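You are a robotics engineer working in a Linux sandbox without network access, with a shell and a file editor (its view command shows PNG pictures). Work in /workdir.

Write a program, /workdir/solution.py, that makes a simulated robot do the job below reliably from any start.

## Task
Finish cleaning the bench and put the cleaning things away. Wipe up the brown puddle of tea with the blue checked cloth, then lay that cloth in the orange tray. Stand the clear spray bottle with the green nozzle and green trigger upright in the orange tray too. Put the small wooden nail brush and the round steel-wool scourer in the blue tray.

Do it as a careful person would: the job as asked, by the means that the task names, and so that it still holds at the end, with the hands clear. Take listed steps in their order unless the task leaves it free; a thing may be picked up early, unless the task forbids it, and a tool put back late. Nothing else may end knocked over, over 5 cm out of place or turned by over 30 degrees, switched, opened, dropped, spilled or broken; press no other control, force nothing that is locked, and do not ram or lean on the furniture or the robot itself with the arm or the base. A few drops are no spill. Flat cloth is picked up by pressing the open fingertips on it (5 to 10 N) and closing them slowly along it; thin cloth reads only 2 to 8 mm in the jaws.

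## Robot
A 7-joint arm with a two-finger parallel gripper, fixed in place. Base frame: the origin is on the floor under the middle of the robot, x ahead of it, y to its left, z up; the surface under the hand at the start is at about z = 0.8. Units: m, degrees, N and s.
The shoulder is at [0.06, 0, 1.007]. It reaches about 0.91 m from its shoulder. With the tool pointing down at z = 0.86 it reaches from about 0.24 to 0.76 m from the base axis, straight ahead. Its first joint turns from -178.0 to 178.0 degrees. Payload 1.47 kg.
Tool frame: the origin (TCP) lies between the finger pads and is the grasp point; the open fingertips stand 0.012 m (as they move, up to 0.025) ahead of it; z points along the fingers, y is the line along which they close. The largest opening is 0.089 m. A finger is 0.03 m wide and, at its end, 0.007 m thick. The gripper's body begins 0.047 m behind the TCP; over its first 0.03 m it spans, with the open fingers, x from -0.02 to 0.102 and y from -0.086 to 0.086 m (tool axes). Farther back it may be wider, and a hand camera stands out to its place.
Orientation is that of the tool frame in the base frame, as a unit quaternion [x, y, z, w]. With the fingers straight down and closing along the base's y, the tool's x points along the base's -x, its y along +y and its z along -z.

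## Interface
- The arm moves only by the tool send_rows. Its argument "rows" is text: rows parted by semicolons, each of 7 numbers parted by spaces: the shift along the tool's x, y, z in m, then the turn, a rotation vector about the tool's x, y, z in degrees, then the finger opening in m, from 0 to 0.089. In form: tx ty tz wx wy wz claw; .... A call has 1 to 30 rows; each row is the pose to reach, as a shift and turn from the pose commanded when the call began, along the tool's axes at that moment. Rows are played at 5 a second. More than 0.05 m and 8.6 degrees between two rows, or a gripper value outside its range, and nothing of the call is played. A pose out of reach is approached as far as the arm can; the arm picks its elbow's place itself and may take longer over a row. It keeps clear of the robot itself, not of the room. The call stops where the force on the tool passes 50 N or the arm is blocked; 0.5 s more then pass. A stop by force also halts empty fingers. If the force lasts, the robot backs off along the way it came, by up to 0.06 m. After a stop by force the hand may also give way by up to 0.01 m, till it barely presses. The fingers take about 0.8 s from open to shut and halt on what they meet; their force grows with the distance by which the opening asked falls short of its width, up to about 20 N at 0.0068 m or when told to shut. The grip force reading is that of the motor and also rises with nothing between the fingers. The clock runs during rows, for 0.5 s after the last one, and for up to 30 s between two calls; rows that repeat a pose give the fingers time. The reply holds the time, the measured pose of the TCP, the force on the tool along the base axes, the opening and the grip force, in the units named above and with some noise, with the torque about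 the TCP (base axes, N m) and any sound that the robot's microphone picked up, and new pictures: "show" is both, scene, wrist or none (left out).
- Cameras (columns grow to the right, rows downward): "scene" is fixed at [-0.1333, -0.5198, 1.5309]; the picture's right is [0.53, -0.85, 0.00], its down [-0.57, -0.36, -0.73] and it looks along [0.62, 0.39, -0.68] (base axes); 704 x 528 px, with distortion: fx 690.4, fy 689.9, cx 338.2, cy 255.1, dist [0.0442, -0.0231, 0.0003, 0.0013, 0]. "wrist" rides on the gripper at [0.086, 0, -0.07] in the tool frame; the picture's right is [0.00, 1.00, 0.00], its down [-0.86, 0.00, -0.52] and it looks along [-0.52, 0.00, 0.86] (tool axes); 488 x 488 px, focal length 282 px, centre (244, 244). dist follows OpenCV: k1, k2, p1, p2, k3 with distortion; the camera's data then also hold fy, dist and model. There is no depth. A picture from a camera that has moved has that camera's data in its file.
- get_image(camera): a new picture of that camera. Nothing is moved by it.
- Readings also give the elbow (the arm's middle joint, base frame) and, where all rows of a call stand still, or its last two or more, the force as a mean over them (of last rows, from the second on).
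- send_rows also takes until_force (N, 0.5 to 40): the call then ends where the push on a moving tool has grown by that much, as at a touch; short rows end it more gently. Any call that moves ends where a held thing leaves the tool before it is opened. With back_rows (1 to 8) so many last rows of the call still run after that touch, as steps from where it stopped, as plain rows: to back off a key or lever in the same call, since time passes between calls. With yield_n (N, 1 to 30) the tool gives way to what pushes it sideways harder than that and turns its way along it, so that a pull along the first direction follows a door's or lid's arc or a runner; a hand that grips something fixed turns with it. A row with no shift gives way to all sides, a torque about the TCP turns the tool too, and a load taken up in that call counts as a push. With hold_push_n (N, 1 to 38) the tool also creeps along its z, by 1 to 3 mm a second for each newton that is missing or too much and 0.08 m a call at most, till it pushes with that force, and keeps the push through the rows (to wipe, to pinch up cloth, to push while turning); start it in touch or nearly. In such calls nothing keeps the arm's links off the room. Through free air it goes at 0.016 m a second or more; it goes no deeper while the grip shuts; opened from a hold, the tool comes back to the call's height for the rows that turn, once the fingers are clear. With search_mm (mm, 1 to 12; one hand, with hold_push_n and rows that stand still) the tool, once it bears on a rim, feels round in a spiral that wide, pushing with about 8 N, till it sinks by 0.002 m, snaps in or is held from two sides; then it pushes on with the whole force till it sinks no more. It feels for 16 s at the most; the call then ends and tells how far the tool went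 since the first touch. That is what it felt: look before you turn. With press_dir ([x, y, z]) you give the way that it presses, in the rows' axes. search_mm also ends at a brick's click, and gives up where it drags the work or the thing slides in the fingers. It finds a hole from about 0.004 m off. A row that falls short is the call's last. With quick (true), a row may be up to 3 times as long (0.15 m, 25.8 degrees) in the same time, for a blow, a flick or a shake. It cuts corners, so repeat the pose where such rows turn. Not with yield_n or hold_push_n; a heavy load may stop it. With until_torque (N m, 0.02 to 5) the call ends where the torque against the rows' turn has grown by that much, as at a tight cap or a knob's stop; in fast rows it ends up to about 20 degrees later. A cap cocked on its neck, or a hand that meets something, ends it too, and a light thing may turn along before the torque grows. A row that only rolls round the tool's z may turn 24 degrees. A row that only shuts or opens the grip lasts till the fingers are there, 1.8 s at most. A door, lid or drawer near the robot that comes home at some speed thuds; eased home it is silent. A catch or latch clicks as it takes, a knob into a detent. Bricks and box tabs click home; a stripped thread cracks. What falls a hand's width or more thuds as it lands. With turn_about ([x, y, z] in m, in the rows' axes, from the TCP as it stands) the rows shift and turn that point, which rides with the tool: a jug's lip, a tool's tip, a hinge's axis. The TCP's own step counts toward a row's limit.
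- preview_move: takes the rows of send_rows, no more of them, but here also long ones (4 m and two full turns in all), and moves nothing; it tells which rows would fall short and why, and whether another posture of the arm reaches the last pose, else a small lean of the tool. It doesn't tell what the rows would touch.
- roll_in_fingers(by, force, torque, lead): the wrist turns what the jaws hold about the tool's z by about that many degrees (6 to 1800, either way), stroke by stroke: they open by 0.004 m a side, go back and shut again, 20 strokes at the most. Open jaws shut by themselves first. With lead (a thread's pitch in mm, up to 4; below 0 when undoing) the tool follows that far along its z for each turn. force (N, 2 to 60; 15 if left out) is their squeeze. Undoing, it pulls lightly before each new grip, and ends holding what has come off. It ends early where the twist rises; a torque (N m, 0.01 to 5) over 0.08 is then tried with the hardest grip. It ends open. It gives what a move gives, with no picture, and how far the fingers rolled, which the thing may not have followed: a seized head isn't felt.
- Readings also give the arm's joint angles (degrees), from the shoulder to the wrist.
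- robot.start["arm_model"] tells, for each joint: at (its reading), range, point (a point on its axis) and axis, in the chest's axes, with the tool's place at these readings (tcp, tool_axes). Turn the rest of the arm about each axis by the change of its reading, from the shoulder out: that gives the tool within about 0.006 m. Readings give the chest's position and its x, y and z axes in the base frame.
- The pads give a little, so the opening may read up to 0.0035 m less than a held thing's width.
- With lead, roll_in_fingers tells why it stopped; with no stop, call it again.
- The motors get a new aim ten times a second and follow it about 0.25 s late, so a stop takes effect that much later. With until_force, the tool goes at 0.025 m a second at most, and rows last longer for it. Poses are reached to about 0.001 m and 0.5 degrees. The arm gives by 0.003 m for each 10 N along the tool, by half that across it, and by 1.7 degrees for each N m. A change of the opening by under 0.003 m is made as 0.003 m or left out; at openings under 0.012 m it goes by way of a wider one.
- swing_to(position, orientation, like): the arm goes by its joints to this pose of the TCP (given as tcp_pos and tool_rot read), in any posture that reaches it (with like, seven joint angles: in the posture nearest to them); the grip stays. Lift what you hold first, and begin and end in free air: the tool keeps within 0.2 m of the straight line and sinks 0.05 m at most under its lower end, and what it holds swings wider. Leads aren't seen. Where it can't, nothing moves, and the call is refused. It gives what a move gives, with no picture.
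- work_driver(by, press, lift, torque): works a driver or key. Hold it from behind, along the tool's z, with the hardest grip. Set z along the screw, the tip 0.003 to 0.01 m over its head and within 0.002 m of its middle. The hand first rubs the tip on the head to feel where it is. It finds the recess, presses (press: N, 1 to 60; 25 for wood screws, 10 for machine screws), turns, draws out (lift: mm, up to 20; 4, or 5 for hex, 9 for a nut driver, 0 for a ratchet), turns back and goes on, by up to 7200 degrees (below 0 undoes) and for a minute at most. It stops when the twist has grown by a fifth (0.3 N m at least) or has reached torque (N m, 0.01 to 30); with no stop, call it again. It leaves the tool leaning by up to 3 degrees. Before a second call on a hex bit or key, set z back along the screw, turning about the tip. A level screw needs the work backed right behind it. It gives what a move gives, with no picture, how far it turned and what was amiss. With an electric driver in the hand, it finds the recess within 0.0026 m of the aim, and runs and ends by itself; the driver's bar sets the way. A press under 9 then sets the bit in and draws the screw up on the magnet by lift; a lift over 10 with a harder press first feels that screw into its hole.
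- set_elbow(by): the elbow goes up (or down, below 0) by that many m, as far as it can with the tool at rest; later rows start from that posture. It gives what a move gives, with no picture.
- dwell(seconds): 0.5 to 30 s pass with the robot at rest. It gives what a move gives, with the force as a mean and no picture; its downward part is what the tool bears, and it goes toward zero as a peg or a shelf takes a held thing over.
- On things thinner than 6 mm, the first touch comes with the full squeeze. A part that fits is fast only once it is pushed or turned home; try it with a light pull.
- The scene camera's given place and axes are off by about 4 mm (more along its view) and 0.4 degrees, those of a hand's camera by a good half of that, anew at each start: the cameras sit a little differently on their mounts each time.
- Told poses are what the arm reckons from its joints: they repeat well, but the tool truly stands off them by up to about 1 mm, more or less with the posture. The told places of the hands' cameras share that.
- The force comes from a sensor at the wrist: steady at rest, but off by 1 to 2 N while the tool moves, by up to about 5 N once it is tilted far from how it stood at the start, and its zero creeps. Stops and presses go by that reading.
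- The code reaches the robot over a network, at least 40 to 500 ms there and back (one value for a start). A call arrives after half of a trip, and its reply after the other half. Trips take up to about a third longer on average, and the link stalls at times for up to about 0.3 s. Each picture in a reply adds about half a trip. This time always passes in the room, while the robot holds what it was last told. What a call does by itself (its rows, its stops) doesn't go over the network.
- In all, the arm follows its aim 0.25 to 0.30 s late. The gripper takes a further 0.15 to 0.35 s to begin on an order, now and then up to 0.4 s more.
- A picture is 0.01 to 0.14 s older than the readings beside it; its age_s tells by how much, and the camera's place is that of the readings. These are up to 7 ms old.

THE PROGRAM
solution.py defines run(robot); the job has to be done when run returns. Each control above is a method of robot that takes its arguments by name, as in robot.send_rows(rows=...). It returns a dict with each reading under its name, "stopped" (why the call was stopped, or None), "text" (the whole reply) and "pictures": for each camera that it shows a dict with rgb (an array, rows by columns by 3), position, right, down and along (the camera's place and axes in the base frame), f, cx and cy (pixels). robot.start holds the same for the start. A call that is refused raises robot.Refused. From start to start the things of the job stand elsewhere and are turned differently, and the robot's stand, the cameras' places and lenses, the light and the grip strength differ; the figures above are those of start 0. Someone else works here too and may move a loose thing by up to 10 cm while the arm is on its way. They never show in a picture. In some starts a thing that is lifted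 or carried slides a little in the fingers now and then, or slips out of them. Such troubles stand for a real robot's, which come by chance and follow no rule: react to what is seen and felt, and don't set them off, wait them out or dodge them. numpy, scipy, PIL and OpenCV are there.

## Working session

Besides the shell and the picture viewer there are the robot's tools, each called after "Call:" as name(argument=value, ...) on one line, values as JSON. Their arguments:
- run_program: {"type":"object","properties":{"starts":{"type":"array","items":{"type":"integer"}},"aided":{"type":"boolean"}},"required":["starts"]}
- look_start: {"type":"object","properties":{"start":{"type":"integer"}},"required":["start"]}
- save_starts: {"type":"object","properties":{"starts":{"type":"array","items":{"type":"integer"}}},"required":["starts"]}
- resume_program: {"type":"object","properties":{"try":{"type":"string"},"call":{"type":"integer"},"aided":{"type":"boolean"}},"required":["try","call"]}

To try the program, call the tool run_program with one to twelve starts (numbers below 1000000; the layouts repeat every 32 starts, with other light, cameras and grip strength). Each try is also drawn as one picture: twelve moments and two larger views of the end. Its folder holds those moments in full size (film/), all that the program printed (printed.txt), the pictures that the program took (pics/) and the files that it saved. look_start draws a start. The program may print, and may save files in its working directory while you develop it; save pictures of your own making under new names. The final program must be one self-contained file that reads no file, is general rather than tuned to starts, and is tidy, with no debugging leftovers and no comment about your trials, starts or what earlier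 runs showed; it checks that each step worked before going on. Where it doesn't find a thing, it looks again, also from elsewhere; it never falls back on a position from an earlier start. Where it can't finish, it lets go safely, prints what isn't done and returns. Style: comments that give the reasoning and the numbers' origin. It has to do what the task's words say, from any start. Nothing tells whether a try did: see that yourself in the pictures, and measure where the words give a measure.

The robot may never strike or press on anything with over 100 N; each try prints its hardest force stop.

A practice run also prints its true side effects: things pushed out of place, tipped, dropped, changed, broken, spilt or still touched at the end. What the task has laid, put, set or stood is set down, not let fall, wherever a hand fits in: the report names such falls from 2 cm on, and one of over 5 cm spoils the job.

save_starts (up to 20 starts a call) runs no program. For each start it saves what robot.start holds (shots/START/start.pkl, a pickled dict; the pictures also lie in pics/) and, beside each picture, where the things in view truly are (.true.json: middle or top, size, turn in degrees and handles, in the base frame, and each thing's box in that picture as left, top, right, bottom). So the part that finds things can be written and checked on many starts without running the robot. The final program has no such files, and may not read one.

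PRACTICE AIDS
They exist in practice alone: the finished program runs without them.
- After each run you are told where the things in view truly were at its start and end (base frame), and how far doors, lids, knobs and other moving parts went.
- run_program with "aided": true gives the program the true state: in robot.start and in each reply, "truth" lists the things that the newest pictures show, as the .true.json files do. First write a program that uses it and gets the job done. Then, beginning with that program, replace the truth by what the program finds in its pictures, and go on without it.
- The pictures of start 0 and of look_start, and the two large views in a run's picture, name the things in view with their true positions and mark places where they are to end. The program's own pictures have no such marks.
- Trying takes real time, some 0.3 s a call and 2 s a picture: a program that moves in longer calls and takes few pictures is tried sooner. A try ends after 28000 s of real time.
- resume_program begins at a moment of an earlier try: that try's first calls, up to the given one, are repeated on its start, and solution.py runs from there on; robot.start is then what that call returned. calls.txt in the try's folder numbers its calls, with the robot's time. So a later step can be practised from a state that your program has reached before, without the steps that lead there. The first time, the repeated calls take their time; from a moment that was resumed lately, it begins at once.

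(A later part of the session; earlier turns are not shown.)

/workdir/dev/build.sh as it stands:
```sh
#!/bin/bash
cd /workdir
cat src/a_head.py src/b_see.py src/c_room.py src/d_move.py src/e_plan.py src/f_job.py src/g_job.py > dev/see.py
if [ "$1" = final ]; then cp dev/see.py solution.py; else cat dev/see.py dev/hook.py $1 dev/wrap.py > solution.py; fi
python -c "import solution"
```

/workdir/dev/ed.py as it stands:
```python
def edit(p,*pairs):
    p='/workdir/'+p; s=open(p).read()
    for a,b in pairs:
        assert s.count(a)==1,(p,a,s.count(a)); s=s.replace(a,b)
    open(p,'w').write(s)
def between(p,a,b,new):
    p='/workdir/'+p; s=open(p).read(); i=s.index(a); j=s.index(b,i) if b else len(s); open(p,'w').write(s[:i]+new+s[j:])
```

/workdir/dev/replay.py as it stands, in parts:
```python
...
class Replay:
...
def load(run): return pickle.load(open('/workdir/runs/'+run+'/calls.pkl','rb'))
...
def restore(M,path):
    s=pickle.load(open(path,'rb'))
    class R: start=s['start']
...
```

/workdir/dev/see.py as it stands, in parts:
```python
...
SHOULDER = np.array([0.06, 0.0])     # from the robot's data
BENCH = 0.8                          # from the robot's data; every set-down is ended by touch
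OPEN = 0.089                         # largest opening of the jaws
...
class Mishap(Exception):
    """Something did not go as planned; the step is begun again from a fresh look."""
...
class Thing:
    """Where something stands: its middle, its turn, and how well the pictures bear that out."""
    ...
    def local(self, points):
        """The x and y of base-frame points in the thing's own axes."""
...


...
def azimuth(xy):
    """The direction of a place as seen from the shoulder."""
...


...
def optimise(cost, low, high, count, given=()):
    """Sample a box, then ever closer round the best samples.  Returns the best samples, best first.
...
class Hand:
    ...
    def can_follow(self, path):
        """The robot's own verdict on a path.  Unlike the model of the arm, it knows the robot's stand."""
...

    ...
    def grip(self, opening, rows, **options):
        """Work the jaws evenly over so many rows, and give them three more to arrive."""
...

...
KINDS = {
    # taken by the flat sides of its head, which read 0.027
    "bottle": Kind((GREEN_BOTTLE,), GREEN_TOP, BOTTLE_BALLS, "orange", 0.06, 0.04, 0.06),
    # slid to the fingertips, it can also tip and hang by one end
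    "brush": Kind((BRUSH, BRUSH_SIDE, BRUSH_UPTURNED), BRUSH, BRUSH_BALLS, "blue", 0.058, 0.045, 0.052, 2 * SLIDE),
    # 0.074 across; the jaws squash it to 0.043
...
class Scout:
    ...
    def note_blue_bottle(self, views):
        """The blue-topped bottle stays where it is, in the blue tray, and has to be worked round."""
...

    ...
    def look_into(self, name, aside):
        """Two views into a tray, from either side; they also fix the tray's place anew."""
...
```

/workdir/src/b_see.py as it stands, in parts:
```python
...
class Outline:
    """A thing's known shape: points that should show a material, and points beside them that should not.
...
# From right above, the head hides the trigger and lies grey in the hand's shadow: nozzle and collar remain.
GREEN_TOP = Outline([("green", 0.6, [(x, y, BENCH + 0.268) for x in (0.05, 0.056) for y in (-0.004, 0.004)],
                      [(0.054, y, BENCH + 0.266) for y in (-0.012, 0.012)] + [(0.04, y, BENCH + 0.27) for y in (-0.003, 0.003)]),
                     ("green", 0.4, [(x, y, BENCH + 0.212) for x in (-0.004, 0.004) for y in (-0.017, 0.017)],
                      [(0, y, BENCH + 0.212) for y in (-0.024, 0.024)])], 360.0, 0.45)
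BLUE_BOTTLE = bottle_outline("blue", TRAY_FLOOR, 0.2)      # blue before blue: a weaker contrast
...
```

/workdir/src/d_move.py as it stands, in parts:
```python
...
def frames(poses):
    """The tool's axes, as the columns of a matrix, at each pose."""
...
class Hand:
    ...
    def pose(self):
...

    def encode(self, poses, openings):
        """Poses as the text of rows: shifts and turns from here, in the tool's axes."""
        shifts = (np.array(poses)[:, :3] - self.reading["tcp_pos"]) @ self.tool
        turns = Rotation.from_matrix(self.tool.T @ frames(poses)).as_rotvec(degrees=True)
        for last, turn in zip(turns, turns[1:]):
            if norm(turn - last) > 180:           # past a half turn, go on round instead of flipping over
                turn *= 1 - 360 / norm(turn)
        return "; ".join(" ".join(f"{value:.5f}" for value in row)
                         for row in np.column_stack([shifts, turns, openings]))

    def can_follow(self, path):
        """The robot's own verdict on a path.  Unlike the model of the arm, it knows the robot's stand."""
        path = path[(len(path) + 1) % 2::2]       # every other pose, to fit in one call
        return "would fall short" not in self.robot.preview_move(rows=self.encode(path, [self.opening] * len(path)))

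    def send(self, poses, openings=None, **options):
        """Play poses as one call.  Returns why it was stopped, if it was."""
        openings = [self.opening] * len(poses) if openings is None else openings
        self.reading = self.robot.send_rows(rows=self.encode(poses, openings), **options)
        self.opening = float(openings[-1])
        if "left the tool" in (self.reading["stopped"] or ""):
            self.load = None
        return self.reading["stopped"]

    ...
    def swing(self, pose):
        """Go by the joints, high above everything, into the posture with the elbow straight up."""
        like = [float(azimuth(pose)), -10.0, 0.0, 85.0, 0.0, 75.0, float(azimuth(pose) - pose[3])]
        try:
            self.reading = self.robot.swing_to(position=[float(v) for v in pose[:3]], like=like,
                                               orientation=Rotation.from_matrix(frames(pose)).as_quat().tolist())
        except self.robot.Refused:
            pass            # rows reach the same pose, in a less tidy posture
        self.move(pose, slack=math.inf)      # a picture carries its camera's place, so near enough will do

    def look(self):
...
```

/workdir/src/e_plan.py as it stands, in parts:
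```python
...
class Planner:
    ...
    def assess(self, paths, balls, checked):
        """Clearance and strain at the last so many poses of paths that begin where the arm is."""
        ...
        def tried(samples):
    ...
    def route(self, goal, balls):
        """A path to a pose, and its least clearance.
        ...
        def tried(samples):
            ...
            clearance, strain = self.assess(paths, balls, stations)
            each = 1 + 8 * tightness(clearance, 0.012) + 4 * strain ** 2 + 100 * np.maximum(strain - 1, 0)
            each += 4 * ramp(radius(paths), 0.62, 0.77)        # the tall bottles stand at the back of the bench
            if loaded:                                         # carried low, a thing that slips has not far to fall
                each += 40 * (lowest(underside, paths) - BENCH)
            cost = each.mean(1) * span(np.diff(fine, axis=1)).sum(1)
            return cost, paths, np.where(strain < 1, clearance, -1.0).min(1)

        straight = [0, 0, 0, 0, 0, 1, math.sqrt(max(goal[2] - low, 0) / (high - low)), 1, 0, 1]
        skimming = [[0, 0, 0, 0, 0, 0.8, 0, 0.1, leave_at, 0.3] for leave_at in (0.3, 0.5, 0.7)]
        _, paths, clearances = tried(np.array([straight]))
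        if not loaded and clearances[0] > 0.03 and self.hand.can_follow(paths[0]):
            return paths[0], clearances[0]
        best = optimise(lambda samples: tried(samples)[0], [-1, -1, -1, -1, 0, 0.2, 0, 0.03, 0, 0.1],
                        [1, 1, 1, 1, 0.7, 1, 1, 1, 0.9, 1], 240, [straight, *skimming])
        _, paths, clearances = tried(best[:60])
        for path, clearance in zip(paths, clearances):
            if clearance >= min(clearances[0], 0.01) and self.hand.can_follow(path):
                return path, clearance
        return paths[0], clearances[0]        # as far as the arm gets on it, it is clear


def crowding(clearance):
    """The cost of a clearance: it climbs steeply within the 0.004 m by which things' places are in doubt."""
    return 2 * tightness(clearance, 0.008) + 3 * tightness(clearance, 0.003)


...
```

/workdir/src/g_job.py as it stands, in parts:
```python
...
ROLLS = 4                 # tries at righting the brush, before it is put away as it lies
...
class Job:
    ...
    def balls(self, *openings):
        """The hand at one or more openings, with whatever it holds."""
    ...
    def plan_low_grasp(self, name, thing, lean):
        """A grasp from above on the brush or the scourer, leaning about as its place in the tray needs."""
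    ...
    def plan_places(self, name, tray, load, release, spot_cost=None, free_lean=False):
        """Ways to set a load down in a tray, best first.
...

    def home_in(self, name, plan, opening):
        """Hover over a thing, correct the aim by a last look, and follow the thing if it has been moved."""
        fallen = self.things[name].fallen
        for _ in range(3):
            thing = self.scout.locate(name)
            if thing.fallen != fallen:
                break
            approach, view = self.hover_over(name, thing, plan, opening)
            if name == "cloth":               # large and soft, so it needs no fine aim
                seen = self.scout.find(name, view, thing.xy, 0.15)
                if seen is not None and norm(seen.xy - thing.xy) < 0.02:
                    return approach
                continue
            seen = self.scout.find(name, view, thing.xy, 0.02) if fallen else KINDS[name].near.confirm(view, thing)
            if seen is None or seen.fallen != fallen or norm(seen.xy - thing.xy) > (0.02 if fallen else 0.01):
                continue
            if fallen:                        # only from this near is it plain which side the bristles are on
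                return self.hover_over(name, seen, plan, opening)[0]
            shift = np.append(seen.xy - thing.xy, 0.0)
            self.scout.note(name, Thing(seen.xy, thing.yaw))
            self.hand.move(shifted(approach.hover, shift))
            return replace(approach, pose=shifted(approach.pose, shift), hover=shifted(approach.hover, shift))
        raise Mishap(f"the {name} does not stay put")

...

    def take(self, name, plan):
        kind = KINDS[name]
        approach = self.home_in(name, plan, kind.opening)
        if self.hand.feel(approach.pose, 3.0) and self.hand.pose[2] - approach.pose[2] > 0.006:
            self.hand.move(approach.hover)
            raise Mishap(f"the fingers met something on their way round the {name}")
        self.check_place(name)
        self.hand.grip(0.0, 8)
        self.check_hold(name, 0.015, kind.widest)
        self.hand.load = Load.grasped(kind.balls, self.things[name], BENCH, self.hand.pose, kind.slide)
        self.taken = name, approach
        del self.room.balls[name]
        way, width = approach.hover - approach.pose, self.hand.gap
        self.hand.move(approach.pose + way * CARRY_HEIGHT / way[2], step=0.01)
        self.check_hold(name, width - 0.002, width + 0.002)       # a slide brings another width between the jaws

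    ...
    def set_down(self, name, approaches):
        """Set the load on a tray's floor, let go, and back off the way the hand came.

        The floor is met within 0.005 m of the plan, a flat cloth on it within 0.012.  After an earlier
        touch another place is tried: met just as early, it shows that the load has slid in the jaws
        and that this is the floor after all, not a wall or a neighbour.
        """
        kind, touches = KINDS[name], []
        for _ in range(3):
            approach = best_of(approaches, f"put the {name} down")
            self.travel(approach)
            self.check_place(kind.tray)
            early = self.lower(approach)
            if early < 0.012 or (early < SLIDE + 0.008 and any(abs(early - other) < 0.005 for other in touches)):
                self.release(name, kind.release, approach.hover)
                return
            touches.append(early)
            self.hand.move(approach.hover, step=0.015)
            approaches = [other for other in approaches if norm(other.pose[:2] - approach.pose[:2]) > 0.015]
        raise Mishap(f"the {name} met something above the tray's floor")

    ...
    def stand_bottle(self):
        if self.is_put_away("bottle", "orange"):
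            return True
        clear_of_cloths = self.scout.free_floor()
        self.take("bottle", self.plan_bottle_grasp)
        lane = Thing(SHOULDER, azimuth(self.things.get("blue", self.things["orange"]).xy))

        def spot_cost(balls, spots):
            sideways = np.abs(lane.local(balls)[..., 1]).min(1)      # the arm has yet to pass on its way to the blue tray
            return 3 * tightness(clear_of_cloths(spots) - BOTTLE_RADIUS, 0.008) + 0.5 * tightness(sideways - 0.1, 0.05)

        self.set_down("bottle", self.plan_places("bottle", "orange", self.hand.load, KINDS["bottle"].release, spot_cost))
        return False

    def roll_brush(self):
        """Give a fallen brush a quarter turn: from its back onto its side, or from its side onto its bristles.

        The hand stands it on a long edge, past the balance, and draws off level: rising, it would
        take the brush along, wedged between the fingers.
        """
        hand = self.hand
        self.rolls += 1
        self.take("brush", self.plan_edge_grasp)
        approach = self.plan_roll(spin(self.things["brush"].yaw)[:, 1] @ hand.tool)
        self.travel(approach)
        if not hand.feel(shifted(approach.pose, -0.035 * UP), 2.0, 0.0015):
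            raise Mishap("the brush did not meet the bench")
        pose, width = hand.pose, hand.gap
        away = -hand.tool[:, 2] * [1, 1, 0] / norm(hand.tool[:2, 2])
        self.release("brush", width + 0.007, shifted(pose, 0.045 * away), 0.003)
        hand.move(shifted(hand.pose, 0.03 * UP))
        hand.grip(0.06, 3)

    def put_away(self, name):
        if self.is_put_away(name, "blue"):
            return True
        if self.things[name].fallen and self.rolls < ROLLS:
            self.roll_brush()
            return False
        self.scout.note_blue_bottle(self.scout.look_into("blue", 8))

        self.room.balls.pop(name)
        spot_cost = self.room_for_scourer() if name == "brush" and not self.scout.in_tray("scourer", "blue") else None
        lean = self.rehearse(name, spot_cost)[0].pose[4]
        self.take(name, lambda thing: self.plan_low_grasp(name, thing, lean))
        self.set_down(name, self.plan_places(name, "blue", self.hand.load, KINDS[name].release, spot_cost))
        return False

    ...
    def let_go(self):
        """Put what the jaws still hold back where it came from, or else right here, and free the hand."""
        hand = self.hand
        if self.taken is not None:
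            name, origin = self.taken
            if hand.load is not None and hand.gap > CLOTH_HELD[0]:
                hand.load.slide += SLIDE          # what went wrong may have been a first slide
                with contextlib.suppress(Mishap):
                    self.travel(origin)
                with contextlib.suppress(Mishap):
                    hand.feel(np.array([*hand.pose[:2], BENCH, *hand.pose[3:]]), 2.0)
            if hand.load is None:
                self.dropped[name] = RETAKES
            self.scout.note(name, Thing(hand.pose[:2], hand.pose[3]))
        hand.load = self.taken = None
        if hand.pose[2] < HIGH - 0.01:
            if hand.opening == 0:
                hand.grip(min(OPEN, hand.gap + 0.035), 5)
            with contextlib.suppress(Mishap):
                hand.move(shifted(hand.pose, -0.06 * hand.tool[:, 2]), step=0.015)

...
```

```bash
cd /workdir; cat > /tmp/e.py <<'E'
import sys; sys.path.insert(0,'dev')
from ed import edit, between
between('src/e_plan.py','''        straight = [0, 0, 0, 0, 0, 1,''','''

def crowding''','''        straight = [0, 0, 0, 0, 0, 1, math.sqrt(max(goal[2] - low, 0) / (high - low)), 1, 0, 1]
        skimming = [[0, 0, 0, 0, 0, 0.8, 0, 0.1, leave_at, 0.3] for leave_at in (0.3, 0.5, 0.7)]
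        vaulting = [[0, 0, 0, 0, 0.1, 0.8, height, 0.1, 0.9, 1] for height in (0.5, 0.7, 1)]
        _, paths, clearances = tried(np.array([straight]))
        if not loaded and clearances[0] > 0.03 and self.hand.can_follow(paths[0]):
            return paths[0], clearances[0]
        for count in (240, 900):          # the longer search is for tight corners
            best = optimise(lambda samples: tried(samples)[0], [-1, -1, -1, -1, 0, 0.2, 0, 0.03, 0, 0.1],
                            [1, 1, 1, 1, 0.7, 1, 1, 1, 0.9, 1], count, [straight, *skimming, *vaulting])
            _, paths, clearances = tried(best[:100])
            if clearances.max() > 0:
                break
        clear = np.flatnonzero(clearances >= min(clearances.max() - 0.002, DOUBT))
        choice = next((k for k in clear if self.hand.can_follow(paths[k])), clear[0])
        return paths[choice], clearances[choice]
''')
edit('src/e_plan.py',('''(1.076)
''','''(1.076)
DOUBT = 0.004         # how far off a thing's place may be, from the camera's mounting and the outlines' fit
'''),
('"""The cost of a clearance: it climbs steeply within the 0.004 m by which things\' places are in doubt."""','"""The cost of a clearance: it climbs steeply within the DOUBT about things\' places."""'))
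E
python /tmp/e.py; dev/build.sh; cat > /tmp/rt.py <<'E'
import sys,pickle,time; sys.path.insert(0,'dev')
import replay as R, see as M, numpy as np
np.set_printoptions(precision=3,suppress=True,linewidth=200)
for n in sys.argv[1:]:
    job=R.restore(M,f'/tmp/st_{n}.pkl'); rec=pickle.load(open(f'/tmp/rt_{n}.pkl','rb'))
    job.hand.can_follow=lambda p:True
    t=time.time(); p,c=job.planner.route(rec['goal'],rec['balls']); print(n,c,'%.1fs'%(time.time()-t),(p[::3,2]*1000-800).round(), p[::3,3].round())
    cl,st=job.planner.assess(p[None],rec['balls'],len(p)); print(cl[0],st[0])
E
python /tmp/rt.py 028_start131_180 028_start149_261
```

```text
028_start131_180 0.004144510328769682 1.7s [ 91. 163. 207. 226. 242. 186.] [ 46.  46.  46.  12. -30. -35.]
[0.004 0.024 0.028 0.026 0.007 0.006 0.018 0.028 0.034 0.04  0.045 0.05  0.056 0.06  0.06  0.06  0.039 0.016] [0.    0.    0.    0.    0.    0.    0.    0.    0.068 0.623 0.705 0.164 0.    0.    0.    0.    0.    0.   ]
028_start149_261 0.004991190880537032 2.5s [ 63.  63.  63.  64.  69.  87. 108. 127. 128. 128.] [  9.   9.   9.  25.  41.  57.  73.  88. 103. 119.]
[0.06  0.06  0.06  0.06  0.06  0.06  0.06  0.06  0.06  0.06  0.047 0.035 0.032 0.037 0.033 0.026 0.019 0.017 0.01  0.008 0.009 0.013 0.014 0.01  0.006 0.005 0.007 0.011 0.018] [0. 0. 0. 0. 0. 0. 0. 0. 0. 0. 0. 0. 0. 0. 0. 0. 0. 0. 0. 0. 0. 0. 0. 0. 0. 0. 0. 0. 0.]
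```

```bash
cd /workdir; grep -H "left the tool" runs/0*/printed.txt | sed -e 's/stopped in.*//' | awk -F: '{print $2}' | sort | uniq -c; grep -l "bottle.*left the tool" runs/0*/printed.txt; ls runs | wc -l; grep -H "Not done" runs/0*/printed.txt
```

```text
      1 <run_path>.Mishap
      6 While putting the nail brush in the blue tray
      3 While putting the scourer in the blue tray
      1 While standing the bottle in the orange tray
      8 While trying to put the nail brush in the blue tray
      3 While trying to put the scourer in the blue tray
runs/011_start14/printed.txt
99
runs/009_start0/printed.txt:Not done: standing the bottle in the orange tray
runs/024_start60/printed.txt:Not done: stand the bottle in the orange tray; put the nail brush in the blue tray; put the scourer in the blue tray
```

```bash
cd /workdir; awk 'length>120 {print FILENAME":"FNR": "length}' src/*.py; python -m pyflakes dev/see.py 2>&1 | head; python -m pycodestyle --max-line-length=120 dev/see.py 2>&1 | head; cat runs/028_start140/calls.txt | head -8; ls runs/028_start140 runs/028_start140/film
```

```text
src/b_see.py:225: 129
src/g_job.py:384: 122
src/g_job.py:387: 121
python3.13: No module named pyflakes
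python3.13: No module named pycodestyle
1 1.5 s send_rows
2 5.8 s swing_to
3 7.0 s send_rows
4 7.2 s get_image
5 9.0 s swing_to
6 10.2 s send_rows
7 10.4 s get_image
8 12.9 s swing_to
runs/028_start140:
calls.pkl
calls.txt
film
film.png
log.txt
pics
printed.txt
solution.py

runs/028_start140/film:
00_0s.png
01_20s.png
02_46s.png
03_71s.png
04_94s.png
05_125s.png
06_163s.png
07_194s.png
08_243s.png
09_296s.png
10_369s.png
11_419s.png
```

View /workdir/runs/028_start136/film.png

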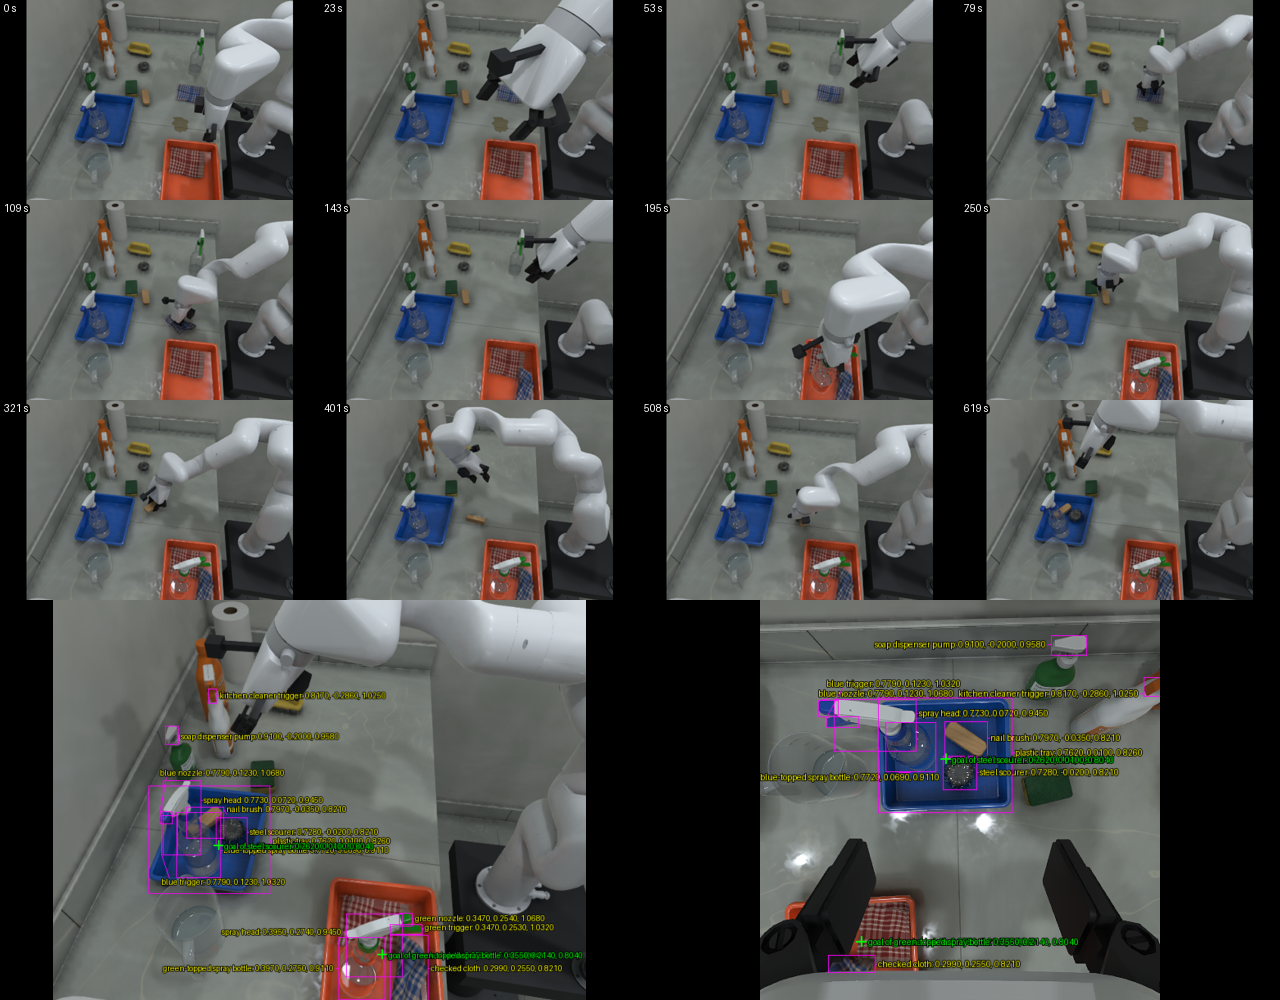

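```bash
cd /workdir; cat > /tmp/e.py <<'E'
import sys; sys.path.insert(0,'dev')
from ed import edit, between
edit('src/b_see.py',
('''GREEN_TOP = Outline([("green", 0.6, [(x, y, BENCH + 0.268) for x in (0.05, 0.056) for y in (-0.004, 0.004)],
                      [(0.054, y, BENCH + 0.266) for y in (-0.012, 0.012)] + [(0.04, y, BENCH + 0.27) for y in (-0.003, 0.003)]),
''','''GREEN_TOP = Outline([("green", 0.6, [(x, y, BENCH + 0.268) for x in (0.05, 0.056) for y in (-0.004, 0.004)],
                      [(0.054, y, BENCH + 0.266) for y in (-0.012, 0.012)]
                      + [(0.04, y, BENCH + 0.27) for y in (-0.003, 0.003)]),
'''))
edit('src/d_move.py',
('''    def encode(self, poses, openings):
''','''    def ask(self, control, **arguments):
        """Call one of the robot's controls.  A refusal is a mishap like any other."""
        try:
            return control(**arguments)
        except self.robot.Refused as refusal:
            raise Mishap(f"the robot refused: {refusal}") from refusal

    def encode(self, poses, openings):
'''),
('''        return "would fall short" not in self.robot.preview_move(rows=self.encode(path, [self.opening] * len(path)))
''','''        verdict = self.ask(self.robot.preview_move, rows=self.encode(path, [self.opening] * len(path)))
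        return "would fall short" not in verdict["text"]
'''),
('''self.robot.send_rows(rows=self.encode(poses, openings), **options)''','''self.ask(self.robot.send_rows, rows=self.encode(poses, openings), **options)'''),
('''        try:
            self.reading = self.robot.swing_to(position=[float(v) for v in pose[:3]], like=like,
                                               orientation=Rotation.from_matrix(frames(pose)).as_quat().tolist())
        except self.robot.Refused:
            pass            # rows reach the same pose, in a less tidy posture
''','''        with contextlib.suppress(Mishap):    # rows reach the same pose, in a less tidy posture
            self.reading = self.ask(self.robot.swing_to, position=[float(v) for v in pose[:3]], like=like,
                                    orientation=Rotation.from_matrix(frames(pose)).as_quat().tolist())
'''))
E
grep -n "would fall short\|preview" src/*.py dev/wrap.py | cut -c1-220; python - <<'E'
import pickle
C=pickle.load(open('/workdir/runs/028_start149/calls.pkl','rb'))
for n,k,r in C:
    if n=='preview_move': print(type(r), r if not isinstance(r,dict) else {a:str(b)[:200] for a,b in r.items()}); break
E
```

```text
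src/d_move.py:215:        return "would fall short" not in self.robot.preview_move(rows=self.encode(path, [self.opening] * len(path)))
dev/wrap.py:19:            elif name=="preview_move": s.note(s.n,"preview",r["text"][:110]) if "short" in r["text"] else None
<class 'dict'> {'stopped': 'None', 'text': 'every row is in reach', 'every row is in reach': '', 'pictures': '{}'}
```

```bash
cd /workdir; grep -H preview runs/02[6-8]*/log.txt | cut -c1-200 | head -20; python - <<'E'
import pickle
for run in('027_start48','027_start92'):
  C=pickle.load(open(f'/workdir/runs/{run}/calls.pkl','rb'))
  for n,k,r in C:
    if n=='preview_move' and 'short' in r['text']: print({a:str(b)[:300] for a,b in r.items()}); break
E
```

```text
runs/027_start48/log.txt:146 preview would fall short: row 10, 11, 12, 13, 14, 15, 16 (row 10: joint 7 at its end (1 is at the shoulder); short by 
runs/027_start48/log.txt:147 preview would fall short: row 10, 11, 12, 13, 14, 15, 16 (row 10: joint 7 at its end (1 is at the shoulder); short by 
runs/027_start48/log.txt:148 preview would fall short: row 9, 10, 11, 12, 13, 14, 15, 16 (row 9: joint 7 at its end (1 is at the shoulder); short b
runs/027_start48/log.txt:149 preview would fall short: row 9, 10, 11, 12, 13, 14, 15, 16 (row 9: joint 7 at its end (1 is at the shoulder); short b
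runs/027_start48/log.txt:150 preview would fall short: row 9, 10, 11, 12, 13, 14, 15, 16 (row 9: joint 7 at its end (1 is at the shoulder); short b
runs/027_start48/log.txt:151 preview would fall short: row 9, 10, 11, 12, 13, 14, 15, 16 (row 9: joint 7 at its end (1 is at the shoulder); short b
runs/027_start48/log.txt:152 preview would fall short: row 9, 10, 11, 12, 13, 14, 15, 16 (row 9: joint 7 at its end (1 is at the shoulder); short b
runs/027_start48/log.txt:153 preview would fall short: row 9, 10, 11, 12, 13, 14, 15, 16 (row 9: joint 7 at its end (1 is at the shoulder); short b
runs/027_start48/log.txt:154 preview would fall short: row 9, 10, 11, 12, 13, 14, 15, 16 (row 9: joint 7 at its end (1 is at the shoulder); short b
runs/027_start48/log.txt:155 preview would fall short: row 9, 10, 11, 12, 13, 14, 15, 16 (row 9: joint 7 at its end (1 is at the shoulder); short b
runs/027_start48/log.txt:156 preview would fall short: row 8, 9, 10, 11, 12, 13, 14, 15, 16 (row 8: joint 7 at its end (1 is at the shoulder); shor
runs/027_start48/log.txt:157 preview would fall short: row 10, 11, 12, 13, 14, 15, 16 (row 10: joint 7 at its end (1 is at the shoulder); short by 
runs/027_start48/log.txt:158 preview would fall short: row 11, 12, 13, 14, 15, 16 (row 11: joint 7 at its end (1 is at the shoulder); short by 0.00
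runs/027_start48/log.txt:159 preview would fall short: row 11, 12, 13, 14, 15, 16 (row 11: joint 7 at its end (1 is at the shoulder); short by 0.00
runs/027_start48/log.txt:160 preview would fall short: row 11, 12, 13, 14, 15, 16 (row 11: joint 7 at its end (1 is at the shoulder); short by 0.00
runs/027_start48/log.txt:161 preview would fall short: row 8, 9, 10, 11, 12, 13, 14, 15, 16 (row 8: joint 7 at its end (1 is at the shoulder); shor
runs/027_start48/log.txt:162 preview would fall short: row 10, 11, 12, 13, 14, 15, 16 (row 10: joint 7 at its end (1 is at the shoulder); short by 
runs/027_start48/log.txt:163 preview would fall short: row 10, 11, 12, 13, 14, 15, 16 (row 10: joint 7 at its end (1 is at the shoulder); short by 
runs/027_start48/log.txt:164 preview would fall short: row 10, 11, 12, 13, 14, 15, 16 (row 10: joint 7 at its end (1 is at the shoulder); short by 
runs/027_start48/log.txt:165 preview would fall short: row 10, 11, 12, 13, 14, 15, 16 (row 10: joint 7 at its end (1 is at the shoulder); short by 
{'stopped': 'None', 'text': 'would fall short: row 10, 11, 12, 13, 14, 15, 16 (row 10: joint 7 at its end (1 is at the shoulder); short by 0.008 m and 57.0 degrees; another posture of the arm reaches the last pose)', 'would fall short': 'row 10, 11, 12, 13, 14, 15, 16 (row 10: joint 7 at its end (1 is at the shoulder); short by 0.008 m and 57.0 degrees; another posture of the arm reaches the last pose)', 'pictures': '{}'}
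```

```bash
cd /workdir; cat >> /tmp/e.py <<'E'
edit('src/g_job.py',
('''    def home_in(self, name, plan, opening):
        """Hover over a thing, correct the aim by a last look, and follow the thing if it has been moved."""
        fallen = self.things[name].fallen
''','''    def home_in(self, name, plan, opening, fallen=False):
        """Hover over a thing, correct the aim by a last look, and follow the thing if it has been moved."""
'''),
('''    def take(self, name, plan):
        kind = KINDS[name]
        approach = self.home_in(name, plan, kind.opening)
''','''    def take(self, name, plan, fallen=False):
        """Grasp a thing that lies as `plan` expects, upright or fallen, and lift it to carrying height."""
        kind = KINDS[name]
        approach = self.home_in(name, plan, kind.opening, fallen)
'''),
('''        self.take("brush", self.plan_edge_grasp)
''','''        self.take("brush", self.plan_edge_grasp, fallen=True)
'''),
('''        if self.things[name].fallen and self.rolls < ROLLS:
            self.roll_brush()
            return False
        self.scout.note_blue_bottle(self.scout.look_into("blue", 8))

        self.room.balls.pop(name)
''','''        fallen = name in self.things and self.things[name].fallen
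        if fallen and self.rolls < ROLLS:
            self.roll_brush()
            return False
        self.scout.note_blue_bottle(self.scout.look_into("blue", 8))
        self.room.balls.pop(name, None)       # it will not be in its own way
'''),
('''lambda thing: self.plan_low_grasp(name, thing, lean))''','''lambda thing: self.plan_low_grasp(name, thing, lean), fallen)'''),
('''        lane = Thing(SHOULDER, azimuth(self.things.get("blue", self.things["orange"]).xy))

        def spot_cost(balls, spots):
            sideways = np.abs(lane.local(balls)[..., 1]).min(1)      # the arm has yet to pass on its way to the blue tray
''','''        # The bottle should stand off the lane to the blue tray, which the arm has yet to use.
        lane = Thing(SHOULDER, azimuth(self.things.get("blue", self.things["orange"]).xy))

        def spot_cost(balls, spots):
            sideways = np.abs(lane.local(balls)[..., 1]).min(1)
'''),
('''        self.set_down("bottle", self.plan_places("bottle", "orange", self.hand.load, KINDS["bottle"].release, spot_cost))
''','''        places = self.plan_places("bottle", "orange", self.hand.load, KINDS["bottle"].release, spot_cost)
        self.set_down("bottle", places)
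'''),
('''            if hand.opening == 0:
                hand.grip(min(OPEN, hand.gap + 0.035), 5)
            with contextlib.suppress(Mishap):
                hand.move''','''            with contextlib.suppress(Mishap):
                if hand.opening == 0:
                    hand.grip(min(OPEN, hand.gap + 0.035), 5)
                hand.move'''),
('''        The floor is met within 0.005 m of the plan, a flat cloth on it within 0.012.  After an earlier
        touch another place is tried: met just as early, it shows that the load has slid in the jaws
        and that this is the floor after all, not a wall or a neighbour.
''','''        The plan's height is good to 0.005 m, and a flat cloth on the floor adds 0.007.  After an earlier
        touch another place is tried: met just as early, it shows that the load has slid in the jaws
        and that this is the floor after all, not a wall or a neighbour.
'''))
E
python /tmp/e.py && dev/build.sh && awk 'length>120 {print FILENAME":"FNR": "length}' src/*.py
```

```text
(no output)
```

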